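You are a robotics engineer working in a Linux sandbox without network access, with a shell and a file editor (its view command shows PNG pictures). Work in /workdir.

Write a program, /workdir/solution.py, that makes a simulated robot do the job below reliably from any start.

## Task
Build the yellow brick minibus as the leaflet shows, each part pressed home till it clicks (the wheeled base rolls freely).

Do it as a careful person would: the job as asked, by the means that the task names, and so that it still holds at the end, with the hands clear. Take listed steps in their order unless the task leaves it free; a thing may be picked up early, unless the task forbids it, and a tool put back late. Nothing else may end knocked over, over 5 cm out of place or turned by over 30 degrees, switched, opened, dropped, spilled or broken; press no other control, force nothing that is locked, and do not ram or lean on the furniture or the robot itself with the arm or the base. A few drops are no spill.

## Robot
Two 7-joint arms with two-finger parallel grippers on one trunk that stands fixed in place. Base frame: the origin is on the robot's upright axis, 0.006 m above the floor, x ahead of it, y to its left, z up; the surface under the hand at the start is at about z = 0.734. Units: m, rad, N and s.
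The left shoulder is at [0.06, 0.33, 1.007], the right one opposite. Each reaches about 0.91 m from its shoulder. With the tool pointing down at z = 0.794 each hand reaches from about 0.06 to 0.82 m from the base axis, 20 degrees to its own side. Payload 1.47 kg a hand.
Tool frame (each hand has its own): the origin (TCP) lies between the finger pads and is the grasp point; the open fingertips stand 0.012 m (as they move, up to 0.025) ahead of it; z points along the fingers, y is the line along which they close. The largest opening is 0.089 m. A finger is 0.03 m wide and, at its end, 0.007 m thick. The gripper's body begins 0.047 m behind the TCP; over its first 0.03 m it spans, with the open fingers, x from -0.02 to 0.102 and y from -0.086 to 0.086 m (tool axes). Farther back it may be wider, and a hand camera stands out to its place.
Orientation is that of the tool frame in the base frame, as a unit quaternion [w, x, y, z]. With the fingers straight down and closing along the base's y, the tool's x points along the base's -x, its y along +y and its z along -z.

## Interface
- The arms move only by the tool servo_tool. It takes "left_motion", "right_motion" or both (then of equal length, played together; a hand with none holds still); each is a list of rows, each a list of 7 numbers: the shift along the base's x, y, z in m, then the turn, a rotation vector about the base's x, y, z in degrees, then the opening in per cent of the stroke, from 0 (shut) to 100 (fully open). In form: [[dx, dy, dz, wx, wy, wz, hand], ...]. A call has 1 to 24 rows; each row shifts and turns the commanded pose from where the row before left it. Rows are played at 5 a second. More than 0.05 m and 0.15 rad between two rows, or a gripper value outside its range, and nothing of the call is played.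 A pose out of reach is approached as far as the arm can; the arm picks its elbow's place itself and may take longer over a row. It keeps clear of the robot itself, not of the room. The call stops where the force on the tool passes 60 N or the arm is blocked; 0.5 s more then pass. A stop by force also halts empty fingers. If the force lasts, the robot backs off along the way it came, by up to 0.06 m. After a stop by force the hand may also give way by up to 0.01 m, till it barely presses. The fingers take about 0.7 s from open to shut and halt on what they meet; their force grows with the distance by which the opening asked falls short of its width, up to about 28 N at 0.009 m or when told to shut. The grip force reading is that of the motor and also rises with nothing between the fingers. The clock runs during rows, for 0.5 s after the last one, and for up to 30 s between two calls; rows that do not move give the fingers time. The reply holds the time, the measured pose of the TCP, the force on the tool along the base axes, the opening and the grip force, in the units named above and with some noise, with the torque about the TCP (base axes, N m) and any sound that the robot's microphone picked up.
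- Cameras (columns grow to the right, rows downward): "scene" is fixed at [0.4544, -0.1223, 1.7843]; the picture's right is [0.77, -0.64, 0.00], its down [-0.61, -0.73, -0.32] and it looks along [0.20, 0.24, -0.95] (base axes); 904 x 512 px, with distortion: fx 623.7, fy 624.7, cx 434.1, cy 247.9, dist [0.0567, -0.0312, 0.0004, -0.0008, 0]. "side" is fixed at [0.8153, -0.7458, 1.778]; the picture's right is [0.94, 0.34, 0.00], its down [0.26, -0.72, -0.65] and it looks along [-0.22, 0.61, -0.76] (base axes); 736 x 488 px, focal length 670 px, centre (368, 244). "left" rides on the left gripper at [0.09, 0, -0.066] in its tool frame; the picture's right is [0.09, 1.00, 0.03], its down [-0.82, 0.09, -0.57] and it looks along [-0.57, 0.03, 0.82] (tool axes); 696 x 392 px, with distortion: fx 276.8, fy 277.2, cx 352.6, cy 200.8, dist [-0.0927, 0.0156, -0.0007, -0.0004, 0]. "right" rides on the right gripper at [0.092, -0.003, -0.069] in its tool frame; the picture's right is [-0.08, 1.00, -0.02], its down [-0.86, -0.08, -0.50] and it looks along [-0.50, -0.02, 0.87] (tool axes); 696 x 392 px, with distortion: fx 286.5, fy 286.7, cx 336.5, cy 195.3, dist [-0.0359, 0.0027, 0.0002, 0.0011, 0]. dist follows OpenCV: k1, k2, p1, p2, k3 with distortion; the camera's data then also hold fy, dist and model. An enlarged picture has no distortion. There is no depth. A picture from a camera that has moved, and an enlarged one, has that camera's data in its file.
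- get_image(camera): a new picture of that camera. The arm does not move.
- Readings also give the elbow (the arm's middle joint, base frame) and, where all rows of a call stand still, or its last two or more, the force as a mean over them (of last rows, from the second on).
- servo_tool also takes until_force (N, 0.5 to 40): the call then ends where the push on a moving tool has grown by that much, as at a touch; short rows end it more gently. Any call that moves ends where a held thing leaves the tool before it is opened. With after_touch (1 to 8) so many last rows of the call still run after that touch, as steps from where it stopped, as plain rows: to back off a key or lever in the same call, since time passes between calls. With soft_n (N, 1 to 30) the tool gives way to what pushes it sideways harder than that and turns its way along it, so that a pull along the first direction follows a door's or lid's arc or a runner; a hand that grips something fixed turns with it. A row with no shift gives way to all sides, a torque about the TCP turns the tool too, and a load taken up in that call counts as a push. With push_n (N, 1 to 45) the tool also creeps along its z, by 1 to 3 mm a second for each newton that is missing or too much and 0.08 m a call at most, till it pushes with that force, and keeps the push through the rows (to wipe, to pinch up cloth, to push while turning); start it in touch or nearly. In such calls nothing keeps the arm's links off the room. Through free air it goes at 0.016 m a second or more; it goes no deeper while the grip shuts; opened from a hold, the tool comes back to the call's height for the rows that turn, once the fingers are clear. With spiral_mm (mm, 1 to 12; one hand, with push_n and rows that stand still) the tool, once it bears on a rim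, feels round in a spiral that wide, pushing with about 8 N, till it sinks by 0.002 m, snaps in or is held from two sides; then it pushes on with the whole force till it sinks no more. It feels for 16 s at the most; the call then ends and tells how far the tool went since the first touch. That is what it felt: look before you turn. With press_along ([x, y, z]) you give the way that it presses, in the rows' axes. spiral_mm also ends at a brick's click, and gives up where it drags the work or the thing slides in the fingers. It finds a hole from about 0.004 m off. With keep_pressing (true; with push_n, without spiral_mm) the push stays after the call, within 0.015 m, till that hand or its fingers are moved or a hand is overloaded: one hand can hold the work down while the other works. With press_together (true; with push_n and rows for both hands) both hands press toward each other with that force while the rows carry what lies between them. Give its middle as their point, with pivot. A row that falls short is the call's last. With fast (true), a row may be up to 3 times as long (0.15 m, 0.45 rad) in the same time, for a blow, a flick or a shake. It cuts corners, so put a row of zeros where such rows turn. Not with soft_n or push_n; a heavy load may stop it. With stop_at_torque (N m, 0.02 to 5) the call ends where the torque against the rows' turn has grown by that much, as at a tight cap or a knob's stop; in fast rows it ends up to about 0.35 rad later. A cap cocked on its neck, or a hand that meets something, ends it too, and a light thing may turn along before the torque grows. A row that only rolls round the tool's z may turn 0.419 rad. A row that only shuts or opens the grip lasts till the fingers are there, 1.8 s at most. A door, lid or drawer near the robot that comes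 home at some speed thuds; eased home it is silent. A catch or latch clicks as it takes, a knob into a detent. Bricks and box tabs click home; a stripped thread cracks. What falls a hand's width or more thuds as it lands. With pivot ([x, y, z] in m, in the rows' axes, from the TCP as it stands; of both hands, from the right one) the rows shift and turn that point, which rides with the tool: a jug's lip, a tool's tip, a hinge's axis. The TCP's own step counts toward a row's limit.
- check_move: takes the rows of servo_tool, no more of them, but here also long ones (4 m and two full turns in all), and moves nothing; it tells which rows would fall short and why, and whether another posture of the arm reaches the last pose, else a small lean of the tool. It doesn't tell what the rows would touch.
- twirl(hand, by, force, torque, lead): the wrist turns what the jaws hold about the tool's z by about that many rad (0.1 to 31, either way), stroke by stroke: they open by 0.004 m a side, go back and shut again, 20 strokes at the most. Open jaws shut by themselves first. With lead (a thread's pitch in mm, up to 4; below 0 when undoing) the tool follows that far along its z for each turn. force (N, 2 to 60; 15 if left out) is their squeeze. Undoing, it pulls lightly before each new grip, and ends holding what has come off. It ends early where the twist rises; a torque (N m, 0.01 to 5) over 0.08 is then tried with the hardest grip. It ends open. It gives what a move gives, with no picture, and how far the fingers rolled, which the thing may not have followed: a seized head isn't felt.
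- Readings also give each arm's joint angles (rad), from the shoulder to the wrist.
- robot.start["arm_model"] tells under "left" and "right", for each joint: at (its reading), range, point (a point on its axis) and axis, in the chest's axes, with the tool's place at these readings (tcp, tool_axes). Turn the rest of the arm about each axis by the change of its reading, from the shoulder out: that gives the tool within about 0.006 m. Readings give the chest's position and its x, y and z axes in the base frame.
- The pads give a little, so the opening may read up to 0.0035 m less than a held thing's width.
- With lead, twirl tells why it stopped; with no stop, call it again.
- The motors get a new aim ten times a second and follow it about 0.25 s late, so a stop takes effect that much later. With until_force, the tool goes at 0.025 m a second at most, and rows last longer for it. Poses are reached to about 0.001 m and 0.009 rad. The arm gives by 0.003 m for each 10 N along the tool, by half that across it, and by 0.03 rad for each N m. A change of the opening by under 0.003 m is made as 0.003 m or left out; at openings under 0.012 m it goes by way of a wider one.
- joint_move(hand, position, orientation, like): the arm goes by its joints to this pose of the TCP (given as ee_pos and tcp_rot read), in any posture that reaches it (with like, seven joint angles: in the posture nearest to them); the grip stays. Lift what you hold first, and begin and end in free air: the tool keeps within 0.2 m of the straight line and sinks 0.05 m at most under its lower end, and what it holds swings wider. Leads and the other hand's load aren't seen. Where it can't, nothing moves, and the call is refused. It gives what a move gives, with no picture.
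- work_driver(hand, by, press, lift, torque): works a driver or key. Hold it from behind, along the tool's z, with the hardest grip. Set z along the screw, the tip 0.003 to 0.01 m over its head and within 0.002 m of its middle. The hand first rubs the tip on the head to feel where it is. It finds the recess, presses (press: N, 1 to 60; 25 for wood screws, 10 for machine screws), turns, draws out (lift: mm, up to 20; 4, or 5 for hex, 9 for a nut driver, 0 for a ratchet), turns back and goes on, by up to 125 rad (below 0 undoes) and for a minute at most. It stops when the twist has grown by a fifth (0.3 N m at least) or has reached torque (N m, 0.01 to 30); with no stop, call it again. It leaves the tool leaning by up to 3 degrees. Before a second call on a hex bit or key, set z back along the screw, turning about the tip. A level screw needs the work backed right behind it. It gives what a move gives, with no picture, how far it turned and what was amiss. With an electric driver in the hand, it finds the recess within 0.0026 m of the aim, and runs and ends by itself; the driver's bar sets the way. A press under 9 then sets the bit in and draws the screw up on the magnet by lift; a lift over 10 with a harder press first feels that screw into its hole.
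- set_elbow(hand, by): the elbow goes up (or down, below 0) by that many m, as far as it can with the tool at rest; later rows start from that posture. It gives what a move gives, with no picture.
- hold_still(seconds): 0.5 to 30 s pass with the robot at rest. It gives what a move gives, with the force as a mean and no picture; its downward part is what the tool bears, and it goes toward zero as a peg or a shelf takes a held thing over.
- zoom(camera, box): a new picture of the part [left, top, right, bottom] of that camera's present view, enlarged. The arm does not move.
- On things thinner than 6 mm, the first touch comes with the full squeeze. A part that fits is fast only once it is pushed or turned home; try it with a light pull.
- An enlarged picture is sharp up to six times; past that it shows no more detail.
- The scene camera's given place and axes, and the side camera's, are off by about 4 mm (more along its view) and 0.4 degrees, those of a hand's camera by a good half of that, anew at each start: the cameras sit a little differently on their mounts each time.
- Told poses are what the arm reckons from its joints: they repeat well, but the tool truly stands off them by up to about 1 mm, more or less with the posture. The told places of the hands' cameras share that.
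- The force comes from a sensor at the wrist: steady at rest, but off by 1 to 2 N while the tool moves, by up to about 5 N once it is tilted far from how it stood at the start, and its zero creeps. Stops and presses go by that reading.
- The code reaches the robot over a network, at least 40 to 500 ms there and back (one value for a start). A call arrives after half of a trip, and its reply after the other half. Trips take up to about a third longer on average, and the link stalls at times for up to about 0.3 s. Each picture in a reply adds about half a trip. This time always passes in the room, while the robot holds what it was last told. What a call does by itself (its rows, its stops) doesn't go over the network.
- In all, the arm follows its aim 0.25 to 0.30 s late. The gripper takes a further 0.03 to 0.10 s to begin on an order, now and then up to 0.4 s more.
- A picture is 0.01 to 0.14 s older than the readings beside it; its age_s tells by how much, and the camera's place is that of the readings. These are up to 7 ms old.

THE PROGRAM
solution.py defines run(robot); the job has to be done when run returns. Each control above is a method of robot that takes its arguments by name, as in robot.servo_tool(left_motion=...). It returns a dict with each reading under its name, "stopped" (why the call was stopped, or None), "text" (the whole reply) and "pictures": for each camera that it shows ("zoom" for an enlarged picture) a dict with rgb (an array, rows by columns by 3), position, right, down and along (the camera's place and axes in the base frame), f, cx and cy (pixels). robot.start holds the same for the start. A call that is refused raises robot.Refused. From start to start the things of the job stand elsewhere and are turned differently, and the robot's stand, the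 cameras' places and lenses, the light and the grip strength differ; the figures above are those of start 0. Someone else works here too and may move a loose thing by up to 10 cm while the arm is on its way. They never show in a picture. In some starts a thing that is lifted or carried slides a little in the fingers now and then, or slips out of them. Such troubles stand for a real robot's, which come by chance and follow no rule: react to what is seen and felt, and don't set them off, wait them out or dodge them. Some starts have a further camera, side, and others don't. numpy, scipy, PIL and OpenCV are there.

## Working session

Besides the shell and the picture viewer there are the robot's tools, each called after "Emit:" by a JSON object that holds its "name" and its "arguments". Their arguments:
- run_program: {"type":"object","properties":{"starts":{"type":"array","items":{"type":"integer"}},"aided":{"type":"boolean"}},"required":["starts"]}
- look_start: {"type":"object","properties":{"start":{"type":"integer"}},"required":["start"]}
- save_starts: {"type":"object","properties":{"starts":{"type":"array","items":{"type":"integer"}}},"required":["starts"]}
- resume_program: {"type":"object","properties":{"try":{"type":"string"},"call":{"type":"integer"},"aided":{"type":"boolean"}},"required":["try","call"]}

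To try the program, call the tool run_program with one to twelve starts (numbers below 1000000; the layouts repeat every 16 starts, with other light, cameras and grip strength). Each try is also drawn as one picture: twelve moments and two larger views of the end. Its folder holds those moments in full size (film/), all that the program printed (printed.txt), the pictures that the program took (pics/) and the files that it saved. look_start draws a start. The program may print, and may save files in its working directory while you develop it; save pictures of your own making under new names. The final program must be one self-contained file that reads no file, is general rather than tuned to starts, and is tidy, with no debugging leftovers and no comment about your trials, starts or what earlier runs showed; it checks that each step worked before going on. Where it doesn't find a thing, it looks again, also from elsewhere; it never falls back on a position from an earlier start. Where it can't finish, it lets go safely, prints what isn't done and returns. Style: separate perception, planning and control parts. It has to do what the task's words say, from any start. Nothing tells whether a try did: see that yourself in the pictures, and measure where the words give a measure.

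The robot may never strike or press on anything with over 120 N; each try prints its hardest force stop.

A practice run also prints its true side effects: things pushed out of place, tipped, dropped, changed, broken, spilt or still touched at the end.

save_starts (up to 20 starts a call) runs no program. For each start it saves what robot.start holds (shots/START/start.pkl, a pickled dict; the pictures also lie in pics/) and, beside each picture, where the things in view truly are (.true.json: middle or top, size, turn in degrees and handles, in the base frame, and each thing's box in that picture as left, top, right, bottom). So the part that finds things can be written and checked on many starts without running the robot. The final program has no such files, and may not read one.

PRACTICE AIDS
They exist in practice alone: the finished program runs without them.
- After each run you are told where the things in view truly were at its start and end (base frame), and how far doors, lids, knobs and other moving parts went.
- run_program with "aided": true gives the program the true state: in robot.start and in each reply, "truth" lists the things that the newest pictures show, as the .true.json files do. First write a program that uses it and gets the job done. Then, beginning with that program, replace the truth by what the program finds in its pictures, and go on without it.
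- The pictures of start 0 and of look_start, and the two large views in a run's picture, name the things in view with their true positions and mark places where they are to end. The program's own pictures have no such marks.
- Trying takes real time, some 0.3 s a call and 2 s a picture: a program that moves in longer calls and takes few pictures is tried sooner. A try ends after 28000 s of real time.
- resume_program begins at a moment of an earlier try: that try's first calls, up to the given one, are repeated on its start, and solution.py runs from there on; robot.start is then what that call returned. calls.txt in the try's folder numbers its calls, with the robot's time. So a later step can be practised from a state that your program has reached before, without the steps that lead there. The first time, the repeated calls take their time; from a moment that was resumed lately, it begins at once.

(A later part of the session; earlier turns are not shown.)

```bash
cd /workdir && cat dev/p1_model.py dev/p2_see.py
```

```text
"""Builds the yellow brick minibus of the leaflet on its wheeled base.

The scene camera finds the parts. The base is set down where both arms reach it, and each hand
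camera is calibrated on it. Every part is then looked at closely, picked up, lined up with its
studs by the hand camera, pressed home and checked.
"""
import itertools
from dataclasses import dataclass, field
from functools import cached_property, lru_cache, partial

import cv2
import numpy as np
from scipy.optimize import least_squares
from scipy.spatial.transform import Rotation

# ======================================================================================
# Geometry
# ======================================================================================

MM = 0.001
DEG = np.pi / 180
X, Y, Z = np.eye(3)


def turn(vector):
    """The rotation matrix of a rotation vector."""
    return Rotation.from_rotvec(vector).as_matrix()


def turn_vector(matrix):
    return Rotation.from_matrix(matrix[:3, :3]).as_rotvec()


def pose(position=(0, 0, 0), rotation=np.eye(3)):
    matrix = np.eye(4)
    matrix[:3, :3], matrix[:3, 3] = rotation, position
    return matrix


def from_twist(twist):
    return pose(twist[:3], turn(twist[3:]))


def to_twist(matrix):
    return np.r_[matrix[:3, 3], turn_vector(matrix)]


def inverse(matrix):
    return np.linalg.inv(matrix)


def apply(matrix, points):
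    return np.asarray(points) @ matrix[:3, :3].T + matrix[:3, 3]


def raised(matrix, height):
    return pose(height * Z) @ matrix


def length(vectors):
    return np.linalg.norm(vectors, axis=-1)


def unit(vectors):
    return vectors / (length(vectors)[..., None] + 1e-12)


def wrap(angle):
    return (angle + np.pi) % (2 * np.pi) - np.pi


def heading(matrix):
    """The direction of a frame's x axis, seen from above."""
    return np.arctan2(matrix[1, 0], matrix[0, 0])


def difference(before, after):
    """The shift and the turn, in base axes, from one pose to another."""
    return np.r_[after[:3, 3] - before[:3, 3], turn_vector(after[:3, :3] @ before[:3, :3].T)]


def levelled(place, most=6 * DEG):
    """A pose turned so that its most upright axis is plumb, if that takes no more than this angle."""
    column = np.abs(place[2, :3]).argmax()
    axis = place[:3, column] * np.sign(place[2, column])
    tilt = np.arccos(min(1.0, axis[2]))
    return pose(place[:3, 3], turn(unit(np.cross(axis, Z)) * tilt) @ place[:3, :3]) if tilt <= most else place


def grid(*axes):
    return np.stack(np.meshgrid(*axes, indexing="ij"), -1).reshape(-1, len(axes))


def span(half, step):
    """Values from -half to half, zero among them."""
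    count = int(round(half / step))
    return np.arange(-count, count + 1) * step


def around(point, radius, height=0.02):
    return point + grid(span(radius, radius), span(radius, radius), [-height, height])


@dataclass
class Solid:
    """A convex body: the points with normals @ point <= offsets."""
    normals: np.ndarray
    offsets: np.ndarray

    @staticmethod
    def box(low, high):
        return Solid(np.vstack([np.eye(3), -np.eye(3)]), np.r_[high, -np.asarray(low)])

    @staticmethod
    def post(centre, radius, bottom, top, sides=8):
        angles = np.arange(sides) * 2 * np.pi / sides
        walls = np.c_[np.cos(angles), np.sin(angles), 0 * angles]
        return Solid(np.vstack([walls, Z, -Z]), np.r_[walls[:, :2] @ centre + radius, top, -bottom])

    def cut(self, normal, point):
        return Solid(np.vstack([self.normals, normal]), np.r_[self.offsets, normal @ point])

    def moved(self, matrix):
        normals = self.normals @ matrix[:3, :3].T
        return Solid(normals, self.offsets + normals @ matrix[:3, 3])

    def distance(self, points):
        """How far points are outside at least; below zero inside."""
        return (points @ self.normals.T - self.offsets).max(-1)

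    def hides(self, points, rays):
        rate = rays @ self.normals.T
        reach = (self.offsets - 0.1 * MM - points @ self.normals.T) / np.where(rate == 0, 1e-9, rate)
        return np.where(rate >= 0, reach, np.inf).min(1) > np.where(rate < 0, reach, 0).max(1)


# ======================================================================================
# The kit and its leaflet
# ======================================================================================

PITCH = 16 * MM
LEVEL = 19.2 * MM
PLAY = 0.25 * MM
STUD_RADIUS, STUD_BORE, STUD_HEIGHT = 4.6 * MM, 2.95 * MM, 4.15 * MM
SLOPE_LIP = 7 * MM
WALL, TUBE_RADIUS = 2.3 * MM, 6.5 * MM      # of the hollow underside
WINDOW_JAMB, WINDOW_SILL = 4.6 * MM, 6.4 * MM
PLATE, DECK = 10.6 * MM, 32 * MM            # the base plate's thickness; its top over the table
AXLE = 49 * MM                              # from the base's middle
TRAY_FLOOR, TRAY_RIM, TRAY_WALL = 4 * MM, 16 * MM, 6 * MM


@dataclass(frozen=True)
class Kind:
    """A sort of part. Its frame lies in its middle, x along it and z along its studs."""
    name: str
    colour: str
    form: str
    columns: int
    rows: int
    height: float
    symmetry: int = 2

    @cached_property
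    def half(self):
        return np.array([self.columns * PITCH / 2 - PLAY, self.rows * PITCH / 2 - PLAY, self.height / 2])

    @cached_property
    def cells(self):
        return grid(*[(np.arange(n) - (n - 1) / 2) * PITCH for n in (self.columns, self.rows)])

    @cached_property
    def studs(self):
        return self.cells[self.cells[:, 1] < 0] if self.form == "slope" else self.cells

    @cached_property
    def likenesses(self):
        """The turns that leave the part as it is."""
        return [pose(rotation=turn(Z * 2 * np.pi * k / self.symmetry)) for k in range(self.symmetry)]


BASE = Kind("wheeled base", "grey", "plate", 8, 4, PLATE)
YELLOW = Kind("yellow brick", "yellow", "brick", 4, 2, LEVEL)
WHITE = Kind("white brick", "white", "brick", 4, 2, LEVEL)
SLOPE = Kind("yellow slope", "yellow", "slope", 4, 2, LEVEL, symmetry=1)
WIDE_WINDOW = Kind("wide window", "blue", "window", 4, 1, 2 * LEVEL)
SMALL_WINDOW = Kind("small window", "blue", "window", 2, 1, 2 * LEVEL)
ROUND = Kind("orange round brick", "orange", "round", 2, 2, LEVEL, symmetry=4)


@dataclass(frozen=True)
class Step:
    """A part's place on the base: its middle in columns (from the rear), rows and levels."""
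    title: str
    kind: Kind
    column: float
    row: float
    level: int
    angle: float = -90 * DEG

    @cached_property
    def seat(self):
        height = PLATE / 2 + self.level * LEVEL + self.kind.height / 2
        return pose([(self.column - 3.5) * PITCH, (self.row - 1.5) * PITCH, height], turn(Z * self.angle))


LEAFLET = (
    Step("right floor brick", YELLOW, 1.5, 0.5, 0, angle=0),
    Step("left floor brick", YELLOW, 1.5, 2.5, 0, angle=0),
    Step("white floor brick", WHITE, 4.5, 1.5, 0),
    Step("bonnet", SLOPE, 6.5, 1.5, 0),
    Step("rear window", WIDE_WINDOW, 0, 1.5, 1),
    Step("right side window", SMALL_WINDOW, 2.5, 0, 1, angle=0),
    Step("left side window", SMALL_WINDOW, 2.5, 3, 1, angle=0),
    Step("windscreen", WIDE_WINDOW, 5, 1.5, 1),
    Step("rear roof brick", YELLOW, 0.5, 1.5, 3),
    Step("white roof brick", WHITE, 2.5, 1.5, 3),
    Step("front roof brick", YELLOW, 4.5, 1.5, 3),
    Step("roof light", ROUND, 4.5, 1.5, 4),
)


@dataclass(eq=False)
class Thing:
    """A part where it was seen. Quality is how well its edges showed, evidence how many did."""
    kind: Kind
    pose: np.ndarray
    quality: float = 0.0
    evidence: float = 0.0

    @property
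    def position(self):
        return self.pose[:3, 3]

    @property
    def upright(self):
        return self.pose[2, 2] > np.cos(10 * DEG)

    @property
    def points(self):
        return apply(self.pose, shape_of(self.kind).points)


@dataclass
class Shape:
    """Points along a body's edges, with the edge's way and the two faces that meet in it.

    The points of small rings crowd together when seen edge-on, so each counts only from some steepness on.
    """
    points: np.ndarray
    tangents: np.ndarray
    faces: np.ndarray
    steepness: np.ndarray
    solids: list

    def moved(self, matrix):
        rotation = matrix[:3, :3].T
        return Shape(apply(matrix, self.points), self.tangents @ rotation, self.faces @ rotation, self.steepness,
                     [solid.moved(matrix) for solid in self.solids])

    def only(self, chosen):
        return Shape(self.points[chosen], self.tangents[chosen], self.faces[chosen], self.steepness[chosen], self.solids)

    def thinned(self, count):
        return self.only(np.random.default_rng(0).permutation(len(self.points))[:count])

    def facing(self, rays):
        return (np.einsum("kij,...kj->...ki", self.faces, rays).max(-1) > 0.08) & (np.abs(rays[..., 2]) >= self.steepness)

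    def seen_from(self, eye, screens=()):
        rays = unit(eye - self.points)
        shown = np.flatnonzero(self.facing(rays))
        for solid in [*screens, *self.solids]:
            shown = shown[~solid.hides(self.points[shown], rays[shown])]
        return self.only(shown)


def straight_edge(start, end, *faces):
    start, end = np.array(start), np.array(end)
    count = max(2, int(length(end - start) / (2 * MM)))
    return [(start + (end - start) * (k + 0.5) / count, unit(end - start), faces, 0.0) for k in range(count)]


def round_edge(centre, radius, count, cap=None, outward=1, steepness=(0.3, 0.5)):
    spokes = [turn(Z * 2 * np.pi * (k + 0.5) / count) @ X for k in range(count)]
    return [(centre + radius * spoke, np.cross(Z, spoke), (outward * spoke, spoke if cap is None else cap), least)
            for spoke, least in zip(spokes, itertools.cycle(steepness))]


def opening_edges(middle, one_half, other_half):
    """The edges of a square opening in the face that lies round this middle."""
    return [point for out, along in ((one_half, other_half), (other_half, one_half)) for side in (middle + out, middle - out)
            for point in straight_edge(side - along, side + along, unit(middle), unit(middle))]


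def prism_edges(half_length, profile):
    """The edges of a body along x whose cross-section has these (y, z) corners, anticlockwise."""
    corners = [np.array([0, y, z]) for y, z in profile]
    sides = list(zip(corners, corners[1:] + corners[:1]))
    normals = [np.cross(unit(end - start), X) for start, end in sides]
    edges = []
    for k, (start, end) in enumerate(sides):
        edges += straight_edge(start - half_length * X, start + half_length * X, normals[k - 1], normals[k])
        for way in (X, -X):
            edges += straight_edge(start + half_length * way, end + half_length * way, way, normals[k])
    return edges, Solid(np.array([*normals, X, -X]),
                        np.r_[[n @ c for n, c in zip(normals, corners)], half_length, half_length])


@lru_cache(None)
def shape_of(kind):
    """A part's shape; the first of its solids is its body without the studs."""
    a, b, h = kind.half
    if kind.form == "round":
        edges = [point for cap in (Z, -Z) for point in round_edge(h * cap, a, 48, cap, steepness=[0])]
        body = Solid.post(np.zeros(2), a - 0.2 * MM, -h, h, 24)
    else:
        front = [(b, SLOPE_LIP - h), (0, h)] if kind.form == "slope" else [(b, h)]
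        edges, body = prism_edges(a, [(-b, -h), (b, -h), *front, (-b, h)])
        edges += opening_edges(-h * Z, (a - WALL) * X, (b - WALL) * Y)
    if kind.form == "window":
        for side in (Y, -Y):
            edges += opening_edges(b * side, (a - WINDOW_JAMB) * X, (h - WINDOW_SILL) * Z)
    if kind.rows == 2:
        for x in kind.cells[2::2, 0] - PITCH / 2:
            edges += round_edge(np.array([x, 0, -h]), TUBE_RADIUS, 16, -Z, outward=0)
    solids = [body]
    for stud in kind.studs:
        top = np.r_[stud, h + STUD_HEIGHT]
        edges += round_edge(top, STUD_RADIUS, 14, Z, steepness=(0.01, 0.4, 0.2))
        edges += round_edge(top, STUD_BORE, 12, Z, outward=-1) + round_edge(np.r_[stud, h], STUD_RADIUS + 0.1 * MM, 14)
        solids.append(Solid.post(stud, 0.9 * STUD_RADIUS, h, h + STUD_HEIGHT))
    return Shape(*map(np.array, zip(*edges)), solids)


@lru_cache(None)
def bus_shape(steps):
    """The shape of the base with these steps built on it."""
    shapes = [shape_of(step.kind).moved(step.seat) for step in reversed(steps)] + [shape_of(BASE)]
    blocks = [shape.solids[0] for shape in shapes]
    columns = zip(*[(shape.points, shape.tangents, shape.faces, shape.steepness) for shape in shapes])
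    whole = Shape(*map(np.concatenate, columns), blocks + [stud for shape in shapes for stud in shape.solids[1:]])
    return whole.only(np.min([block.distance(whole.points + 0.3 * MM * Z) for block in blocks], 0) > -0.2 * MM)


def bodies(steps, bus):
    return [shape_of(step.kind).solids[0].moved(bus @ step.seat) for step in steps]


def sinks_into(kind, place, solids):
    """Whether a part would have to lie some millimetres deep in one of these bodies."""
    core = apply(place, grid(*[np.linspace(-1, 1, 4)] * 3) * (kind.half - 3 * MM))
    return any(solid.distance(core).min() < 0 for solid in solids)


def resting_turns(kind):
    """The ways in which a part can lie on a level top, upright first."""
    ways = [0 * X, 90 * X, 180 * X] + {"round": [], "slope": [90 * Y, -90 * Y, -139.5 * X]}.get(kind.form, [90 * Y])
    return [turn(way * DEG) for way in ways]


def underside(kind, rotation):
    """How far a part, turned so, reaches below its middle."""
    return DECK - PLATE / 2 if kind is BASE else -(shape_of(kind).points @ rotation[2, :3]).min()


# ======================================================================================
# Perception
# ======================================================================================

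TINTS = {"orange": (-20, 32, 0.45), "yellow": (22, 68, 0.5), "green": (75, 185, 0.24), "blue": (180, 260, 0.42)}
FAINT_MATCH, FAIR_MATCH, CLEAR_MATCH = 0.33, 0.44, 0.55


class Picture:
    """An undistorted picture. Its pose is the told one, put right by the camera's mount error."""

    def __init__(self, data, mount):
        axes = Rotation.from_matrix(np.c_[data["right"], data["down"], data["along"]]).as_matrix()
        self.rgb = np.ascontiguousarray(data["rgb"]).astype(np.float32)
        self.told = pose(data["position"], axes)
        self.pose = self.told @ mount
        self.eye = self.pose[:3, 3]
        self.focal = float(data["f"])
        self.centre = np.array([data["cx"], data["cy"]]) - 0.5
        self.size = np.array(self.rgb.shape[1::-1])
        self._fields, self._masks = {}, {}

    def local(self, points):
        return (points - self.eye) @ self.pose[:3, :3]

    def project(self, points):
        local = self.local(points)
        return self.centre + self.focal * local[..., :2] / np.maximum(local[..., 2:], 1e-4)

    def margin(self, points):
        """How far inside the picture points lie, in pixels."""
        pixels = self.project(points)
        return np.minimum(pixels, self.size - 1 - pixels).min(-1)

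    def scale(self, point):
        """Pixels for each metre at this point."""
        return self.focal / max(self.local(point)[2], 0.02)

    def read(self, image, points):
        """An image's values where these points show; zero outside."""
        pixels = np.clip(np.rint(self.project(points)), 0, self.size - 1).astype(int)
        values = image[pixels[..., 1], pixels[..., 0]]
        values[self.margin(points) < 0] = 0
        return values

    def directions(self, points, tangents):
        local, along = self.local(points), tangents @ self.pose[:3, :3]
        return unit(along[..., :2] * local[..., 2:] - local[..., :2] * along[..., 2:])

    @cached_property
    def smooth(self):
        return cv2.GaussianBlur(self.rgb, (0, 0), 0.7)

    def edge_field(self, shrink):
        """Edge strength (0 to 1) and twice the edge's direction, as complex numbers."""
        if shrink not in self._fields:
            image = cv2.resize(self.rgb, None, fx=shrink, fy=shrink, interpolation=cv2.INTER_AREA)
            gx, gy = (cv2.Scharr(image, -1, *order) / 32 for order in ((1, 0), (0, 1)))
            energy = (gx * gx + gy * gy).sum(2) + (1.5 + 0.025 * length(image)) ** 2
            parts = np.dstack([(gy * gy - gx * gx).sum(2), -2 * (gx * gy).sum(2)]) / energy[..., None]
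            parts = cv2.GaussianBlur(parts, (0, 0), 0.7)
            self._fields[shrink] = np.pad((parts[..., 0] + 1j * parts[..., 1])[1:-1, 1:-1], 1)
        return self._fields[shrink]

    def mask(self, colour):
        if colour not in self._masks:
            self._masks[colour] = colour_mask(self.rgb, colour)
        return self._masks[colour]


def colour_mask(rgb, colour):
    hue, saturation, _ = cv2.split(cv2.cvtColor(cv2.GaussianBlur(rgb, (0, 0), 1.2) + 2, cv2.COLOR_RGB2HSV))
    if colour not in TINTS:
        return saturation < 0.5
    first_hue, last_hue, least_saturation = TINTS[colour]
    return ((hue - first_hue) % 360 < last_hue - first_hue) & (saturation > least_saturation)


def scan(picture, shape, rotations, centres, density=1.2 / MM):
    """How well a shape's edges show (-1 to 1), for each rotation and each of some close centres."""
    middle = centres.mean(0)
    shrink = min(1.0, 2 ** (np.round(2 * np.log2(density / picture.scale(middle))) / 2))
    edges = picture.edge_field(shrink)
    back = np.swapaxes(rotations, 1, 2)
    points = shape.points @ back
    facing = shape.facing(unit((picture.eye - middle - points) @ rotations))
    ways = picture.directions(middle + points, shape.tangents @ back)
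    weights = (facing * (ways[..., 0] - 1j * ways[..., 1]) ** 2).astype(np.complex64)
    lens = shrink * np.array([[picture.focal, 0, 0], [0, picture.focal, 0], [*(picture.centre + 0.5), 1 / shrink]])
    offsets = (points @ picture.pose[:3, :3] @ lens).astype(np.float32)
    origins = (picture.local(centres) @ lens).astype(np.float32)
    scores = []
    batch = max(1, 50000 // (len(centres) * len(shape.points)))
    for some in (slice(first, first + batch) for first in range(0, len(rotations), batch)):
        u, v, depth = (origins[None, :, None, k] + offsets[some, None, :, k] for k in range(3))
        index = (np.clip(v / depth, 0, edges.shape[0] - 1).astype(np.int32) * edges.shape[1]
                 + np.clip(u / depth, 0, edges.shape[1] - 1).astype(np.int32))
        scores.append((edges.take(index) @ weights[some, :, None])[..., 0].real)
    return np.vstack(scores) / np.maximum(facing.sum(1), 1)[:, None]


def edge_offsets(picture, pixels, normals, spread):
    """How far along its normal an edge lies from each pixel, and how sure that is."""
    stride = max(0.5, spread / 5)
    steps = span(3 * spread + 2, stride)
    lines = pixels[:, None] + steps[None, :, None] * normals[:, None]
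    sideways = (normals[:, ::-1] * [1, -1])[:, None]
    profile = np.mean([cv2.remap(picture.smooth, (lines + k * sideways).astype(np.float32), None,
                                 cv2.INTER_LINEAR, borderMode=cv2.BORDER_REPLICATE) for k in (-1.3, 0, 1.3)], 0)
    slope = length(profile[:, 2:] - profile[:, :-2]) / np.sqrt(2 * stride)
    before, here, after = slope[:, :-2], slope[:, 1:-1], slope[:, 2:]
    peak = (here > before) & (here >= after)
    places = steps[2:-2] + peak * stride / 2 * (before - after) / np.minimum(before - 2 * here + after, -1e-6)
    contrast = (here / (1.5 + 0.025 * length(profile[:, 2:-2]))) ** 2
    weights = peak * contrast / (1 + contrast) * np.exp(-0.5 * (places / spread) ** 2)
    total = weights.sum(1)
    return (weights * places).sum(1) / (total + 1e-9), total / (total + 0.3)


def shown_edges(picture, shape, place, screens=()):
    back = inverse(place)
    shape = shape.only(picture.margin(apply(place, shape.points)) > 3)
    return shape.seen_from(apply(back, picture.eye), [screen.moved(back) for screen in screens])


def fit(picture, shape, guess, doubt, screens=(), reach=1.0 * MM):
    """Draws a shape onto the picture's edges, from a pose that is off by about `reach` at most.

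    Doubt is how far the guess may be off, along and about the shape's own axes. Gives the pose,
    how well the edges match there, and how many of them are in view.
    """
    place, scale = guess, picture.scale(guess[:3, 3])
    stiffness = np.diag(1 / np.square(doubt))
    for turn_number, spread in enumerate(np.geomspace(reach, 0.2 * MM, 10)):
        if turn_number % 5 == 0:
            edges = shown_edges(picture, shape, place, screens)
            if len(edges.points) < 25:
                return guess, 0.0, 0
        points = apply(place, edges.points)
        local = picture.local(points)
        normals = picture.directions(points, edges.tangents @ place[:3, :3].T)[:, ::-1] * [-1, 1]
        offsets, weights = edge_offsets(picture, picture.project(points), normals, max(0.8, spread * scale))
        pull = np.c_[normals, -(normals * local[:, :2]).sum(1) / local[:, 2]] * picture.focal / local[:, 2:]
        pull = pull @ picture.pose[:3, :3].T @ place[:3, :3]
        jacobian = np.c_[pull, np.cross(edges.points, pull)]
        weighted = jacobian.T * weights / 4
        strain = stiffness @ to_twist(inverse(guess) @ place)
        place = place @ from_twist(np.linalg.solve(weighted @ jacobian + stiffness, weighted @ offsets - strain))
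    quality = scan(picture, edges, place[None, :3, :3], place[None, :3, 3], density=2.5 / MM)[0, 0]
    return place, float(quality), len(edges.points)


def fit_firmly(picture, shape, guess, doubt, screens=(), hop=PITCH):
    """Fits till the pose settles, and makes sure that it is not a whole stud off."""
    best = fit(picture, shape, guess, doubt, screens, 1.3 * MM)
    for _ in range(3):
        place, quality, _ = best
        if quality < 0.7 * FAINT_MATCH:
            break
        hops = apply(place, hop * np.array([0 * X, X, -X, Y, -Y]))
        edges = shown_edges(picture, shape, place, screens)
        scores = np.array([scan(picture, edges, place[None, :3, :3], centre[None])[0, 0] for centre in hops])
        settled = length(place[:3, 3] - guess[:3, 3]) < 1.5 * MM
        scores[0] *= 0.9 if settled else 1.0
        if settled and (hop == 0 or scores.argmax() == 0):
            break
        guess = pose(hops[scores.argmax()], place[:3, :3])
        other = fit(picture, shape, guess, doubt, screens)
        if other[1] <= quality:
            break
        best = other
    return best


def colour_match(picture, kind, place, screens=()):
    """Whether a part shows in its colour (0 to 1); glare may wash out most of a tint."""
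    edges = shape_of(kind).points
    points = apply(place, 0.8 * edges[np.abs(edges[:, 2]) <= kind.half[2] + 1e-6])
    shown = picture.margin(points) > 0
    for screen in screens:
        shown &= ~screen.hides(points, unit(picture.eye - points))
    share = picture.read(picture.mask(kind.colour), points[shown]).mean() if shown.any() else 0.0
    return float(np.interp(share, (0.05, 0.3) if kind.colour in TINTS else (0.5, 0.8), (0, 1)))


def overlap(first, second):
    """Whether two sightings claim the same room."""
    if length(first.position - second.position) > length(first.kind.half) + length(second.kind.half):
        return False
    for one, other in ((first, second), (second, first)):
        points = apply(one.pose, grid(*[np.linspace(-1, 1, 4)] * 3) * (one.kind.half - 5 * MM))
        points[:, 2] = other.position[2]
        if shape_of(other.kind).solids[0].moved(other.pose).distance(points).min() < 0:
            return True
    return False


def likely_middles(picture, kind, scale):
    """Where in a picture the middle of such a part may lie."""
    def square(size):
        return (int(size * scale) | 1,) * 2

    filled = cv2.morphologyEx(picture.mask(kind.colour).astype(np.float32), cv2.MORPH_CLOSE, np.ones(square(0.8 * kind.height)))
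    likely = cv2.blur(filled, square(PITCH)) > 0.4
    if kind.colour not in TINTS:
        near, far = (cv2.blur(picture.rgb.min(2), square(size)) for size in (0.02, 0.12))
        likely &= (cv2.blur(np.abs(picture.edge_field(1.0)), square(2 * PITCH)) > 0.1) & (near > 1.08 * far)
    return likely


def sweep(picture, shape, rotations, centres):
    """The likeliest poses of a shape among many centres, patch by patch, each with its score."""
    hints = []
    patches = np.unique(centres[:, :2] // (24 * MM), axis=0, return_inverse=True)[1].ravel()
    for patch in np.unique(patches):
        close = centres[patches == patch]
        scores = scan(picture, shape, rotations, close)
        for _ in range(2):
            r, c = np.unravel_index(scores.argmax(), scores.shape)
            hints.append((pose(close[c], rotations[r]), float(scores[r, c])))
            scores[:, length(close - close[c]) < 10 * MM] = -1
    return hints


def share_out(pictures, low, high, floor_at):
    """Spots on the floor between two corners, grouped by the picture that shows them best."""
    places = grid(*[np.arange(a, b, 2 * MM) for a, b in zip(low, high)])
    spots = np.c_[places, floor_at(places)]
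    choices = np.argmax([picture.margin(spots + LEVEL * Z) for picture in pictures], 0)
    return [(picture, spots[choices == k]) for k, picture in enumerate(pictures) if (choices == k).any()]


def detect(pictures, kinds, low, high, floor_at, screens=(), known=(), toppled=False):
    """Finds parts of these kinds between two corners on the table, the best seen first."""
    hints = []
    for kind, (picture, spots) in itertools.product(kinds, share_out(pictures, low, high, floor_at)):
        likely = likely_middles(picture, kind, picture.scale(spots.mean(0)))
        sample = shape_of(kind).thinned(260)
        for way, resting in enumerate(resting_turns(kind)[:None if toppled else 1]):
            angles = np.arange(0, 2 * np.pi / (1 if way else kind.symmetry), 2.8 * MM / length(kind.half))
            centres = spots + Z * underside(kind, resting)
            hints += [(Thing(kind, *hint), picture) for hint in
                      sweep(picture, sample, turn(np.outer(angles, Z)) @ resting, centres[picture.read(likely, centres)])]
    sightings, tried = [], []
    for hint, picture in sorted(hints, key=lambda pair: -pair[0].quality):
        if hint.quality < FAINT_MATCH / 2:
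            break
        rivals = [other for other in tried if other.kind is hint.kind and overlap(hint, other)]
        if len(rivals) > 3 or rivals and hint.quality < 0.7 * rivals[0].quality:
            continue
        tried.append(hint)
        upward = np.abs(hint.pose[2, :3])
        doubt = np.r_[10 * MM - 7 * MM * upward, 0.5 * DEG + 5 * DEG * upward]
        place, quality, count = fit_firmly(picture, shape_of(hint.kind), hint.pose, doubt, screens)
        quality *= colour_match(picture, hint.kind, place, screens)
        if quality > FAIR_MATCH:
            sightings.append(Thing(hint.kind, levelled(place), quality, quality ** 2 * np.sqrt(count)))
    found = []
    for thing in sorted(sightings, key=lambda thing: -thing.evidence):
        if not any(overlap(thing, other) for other in [*known, *found]):
            found.append(thing)
    return found
```

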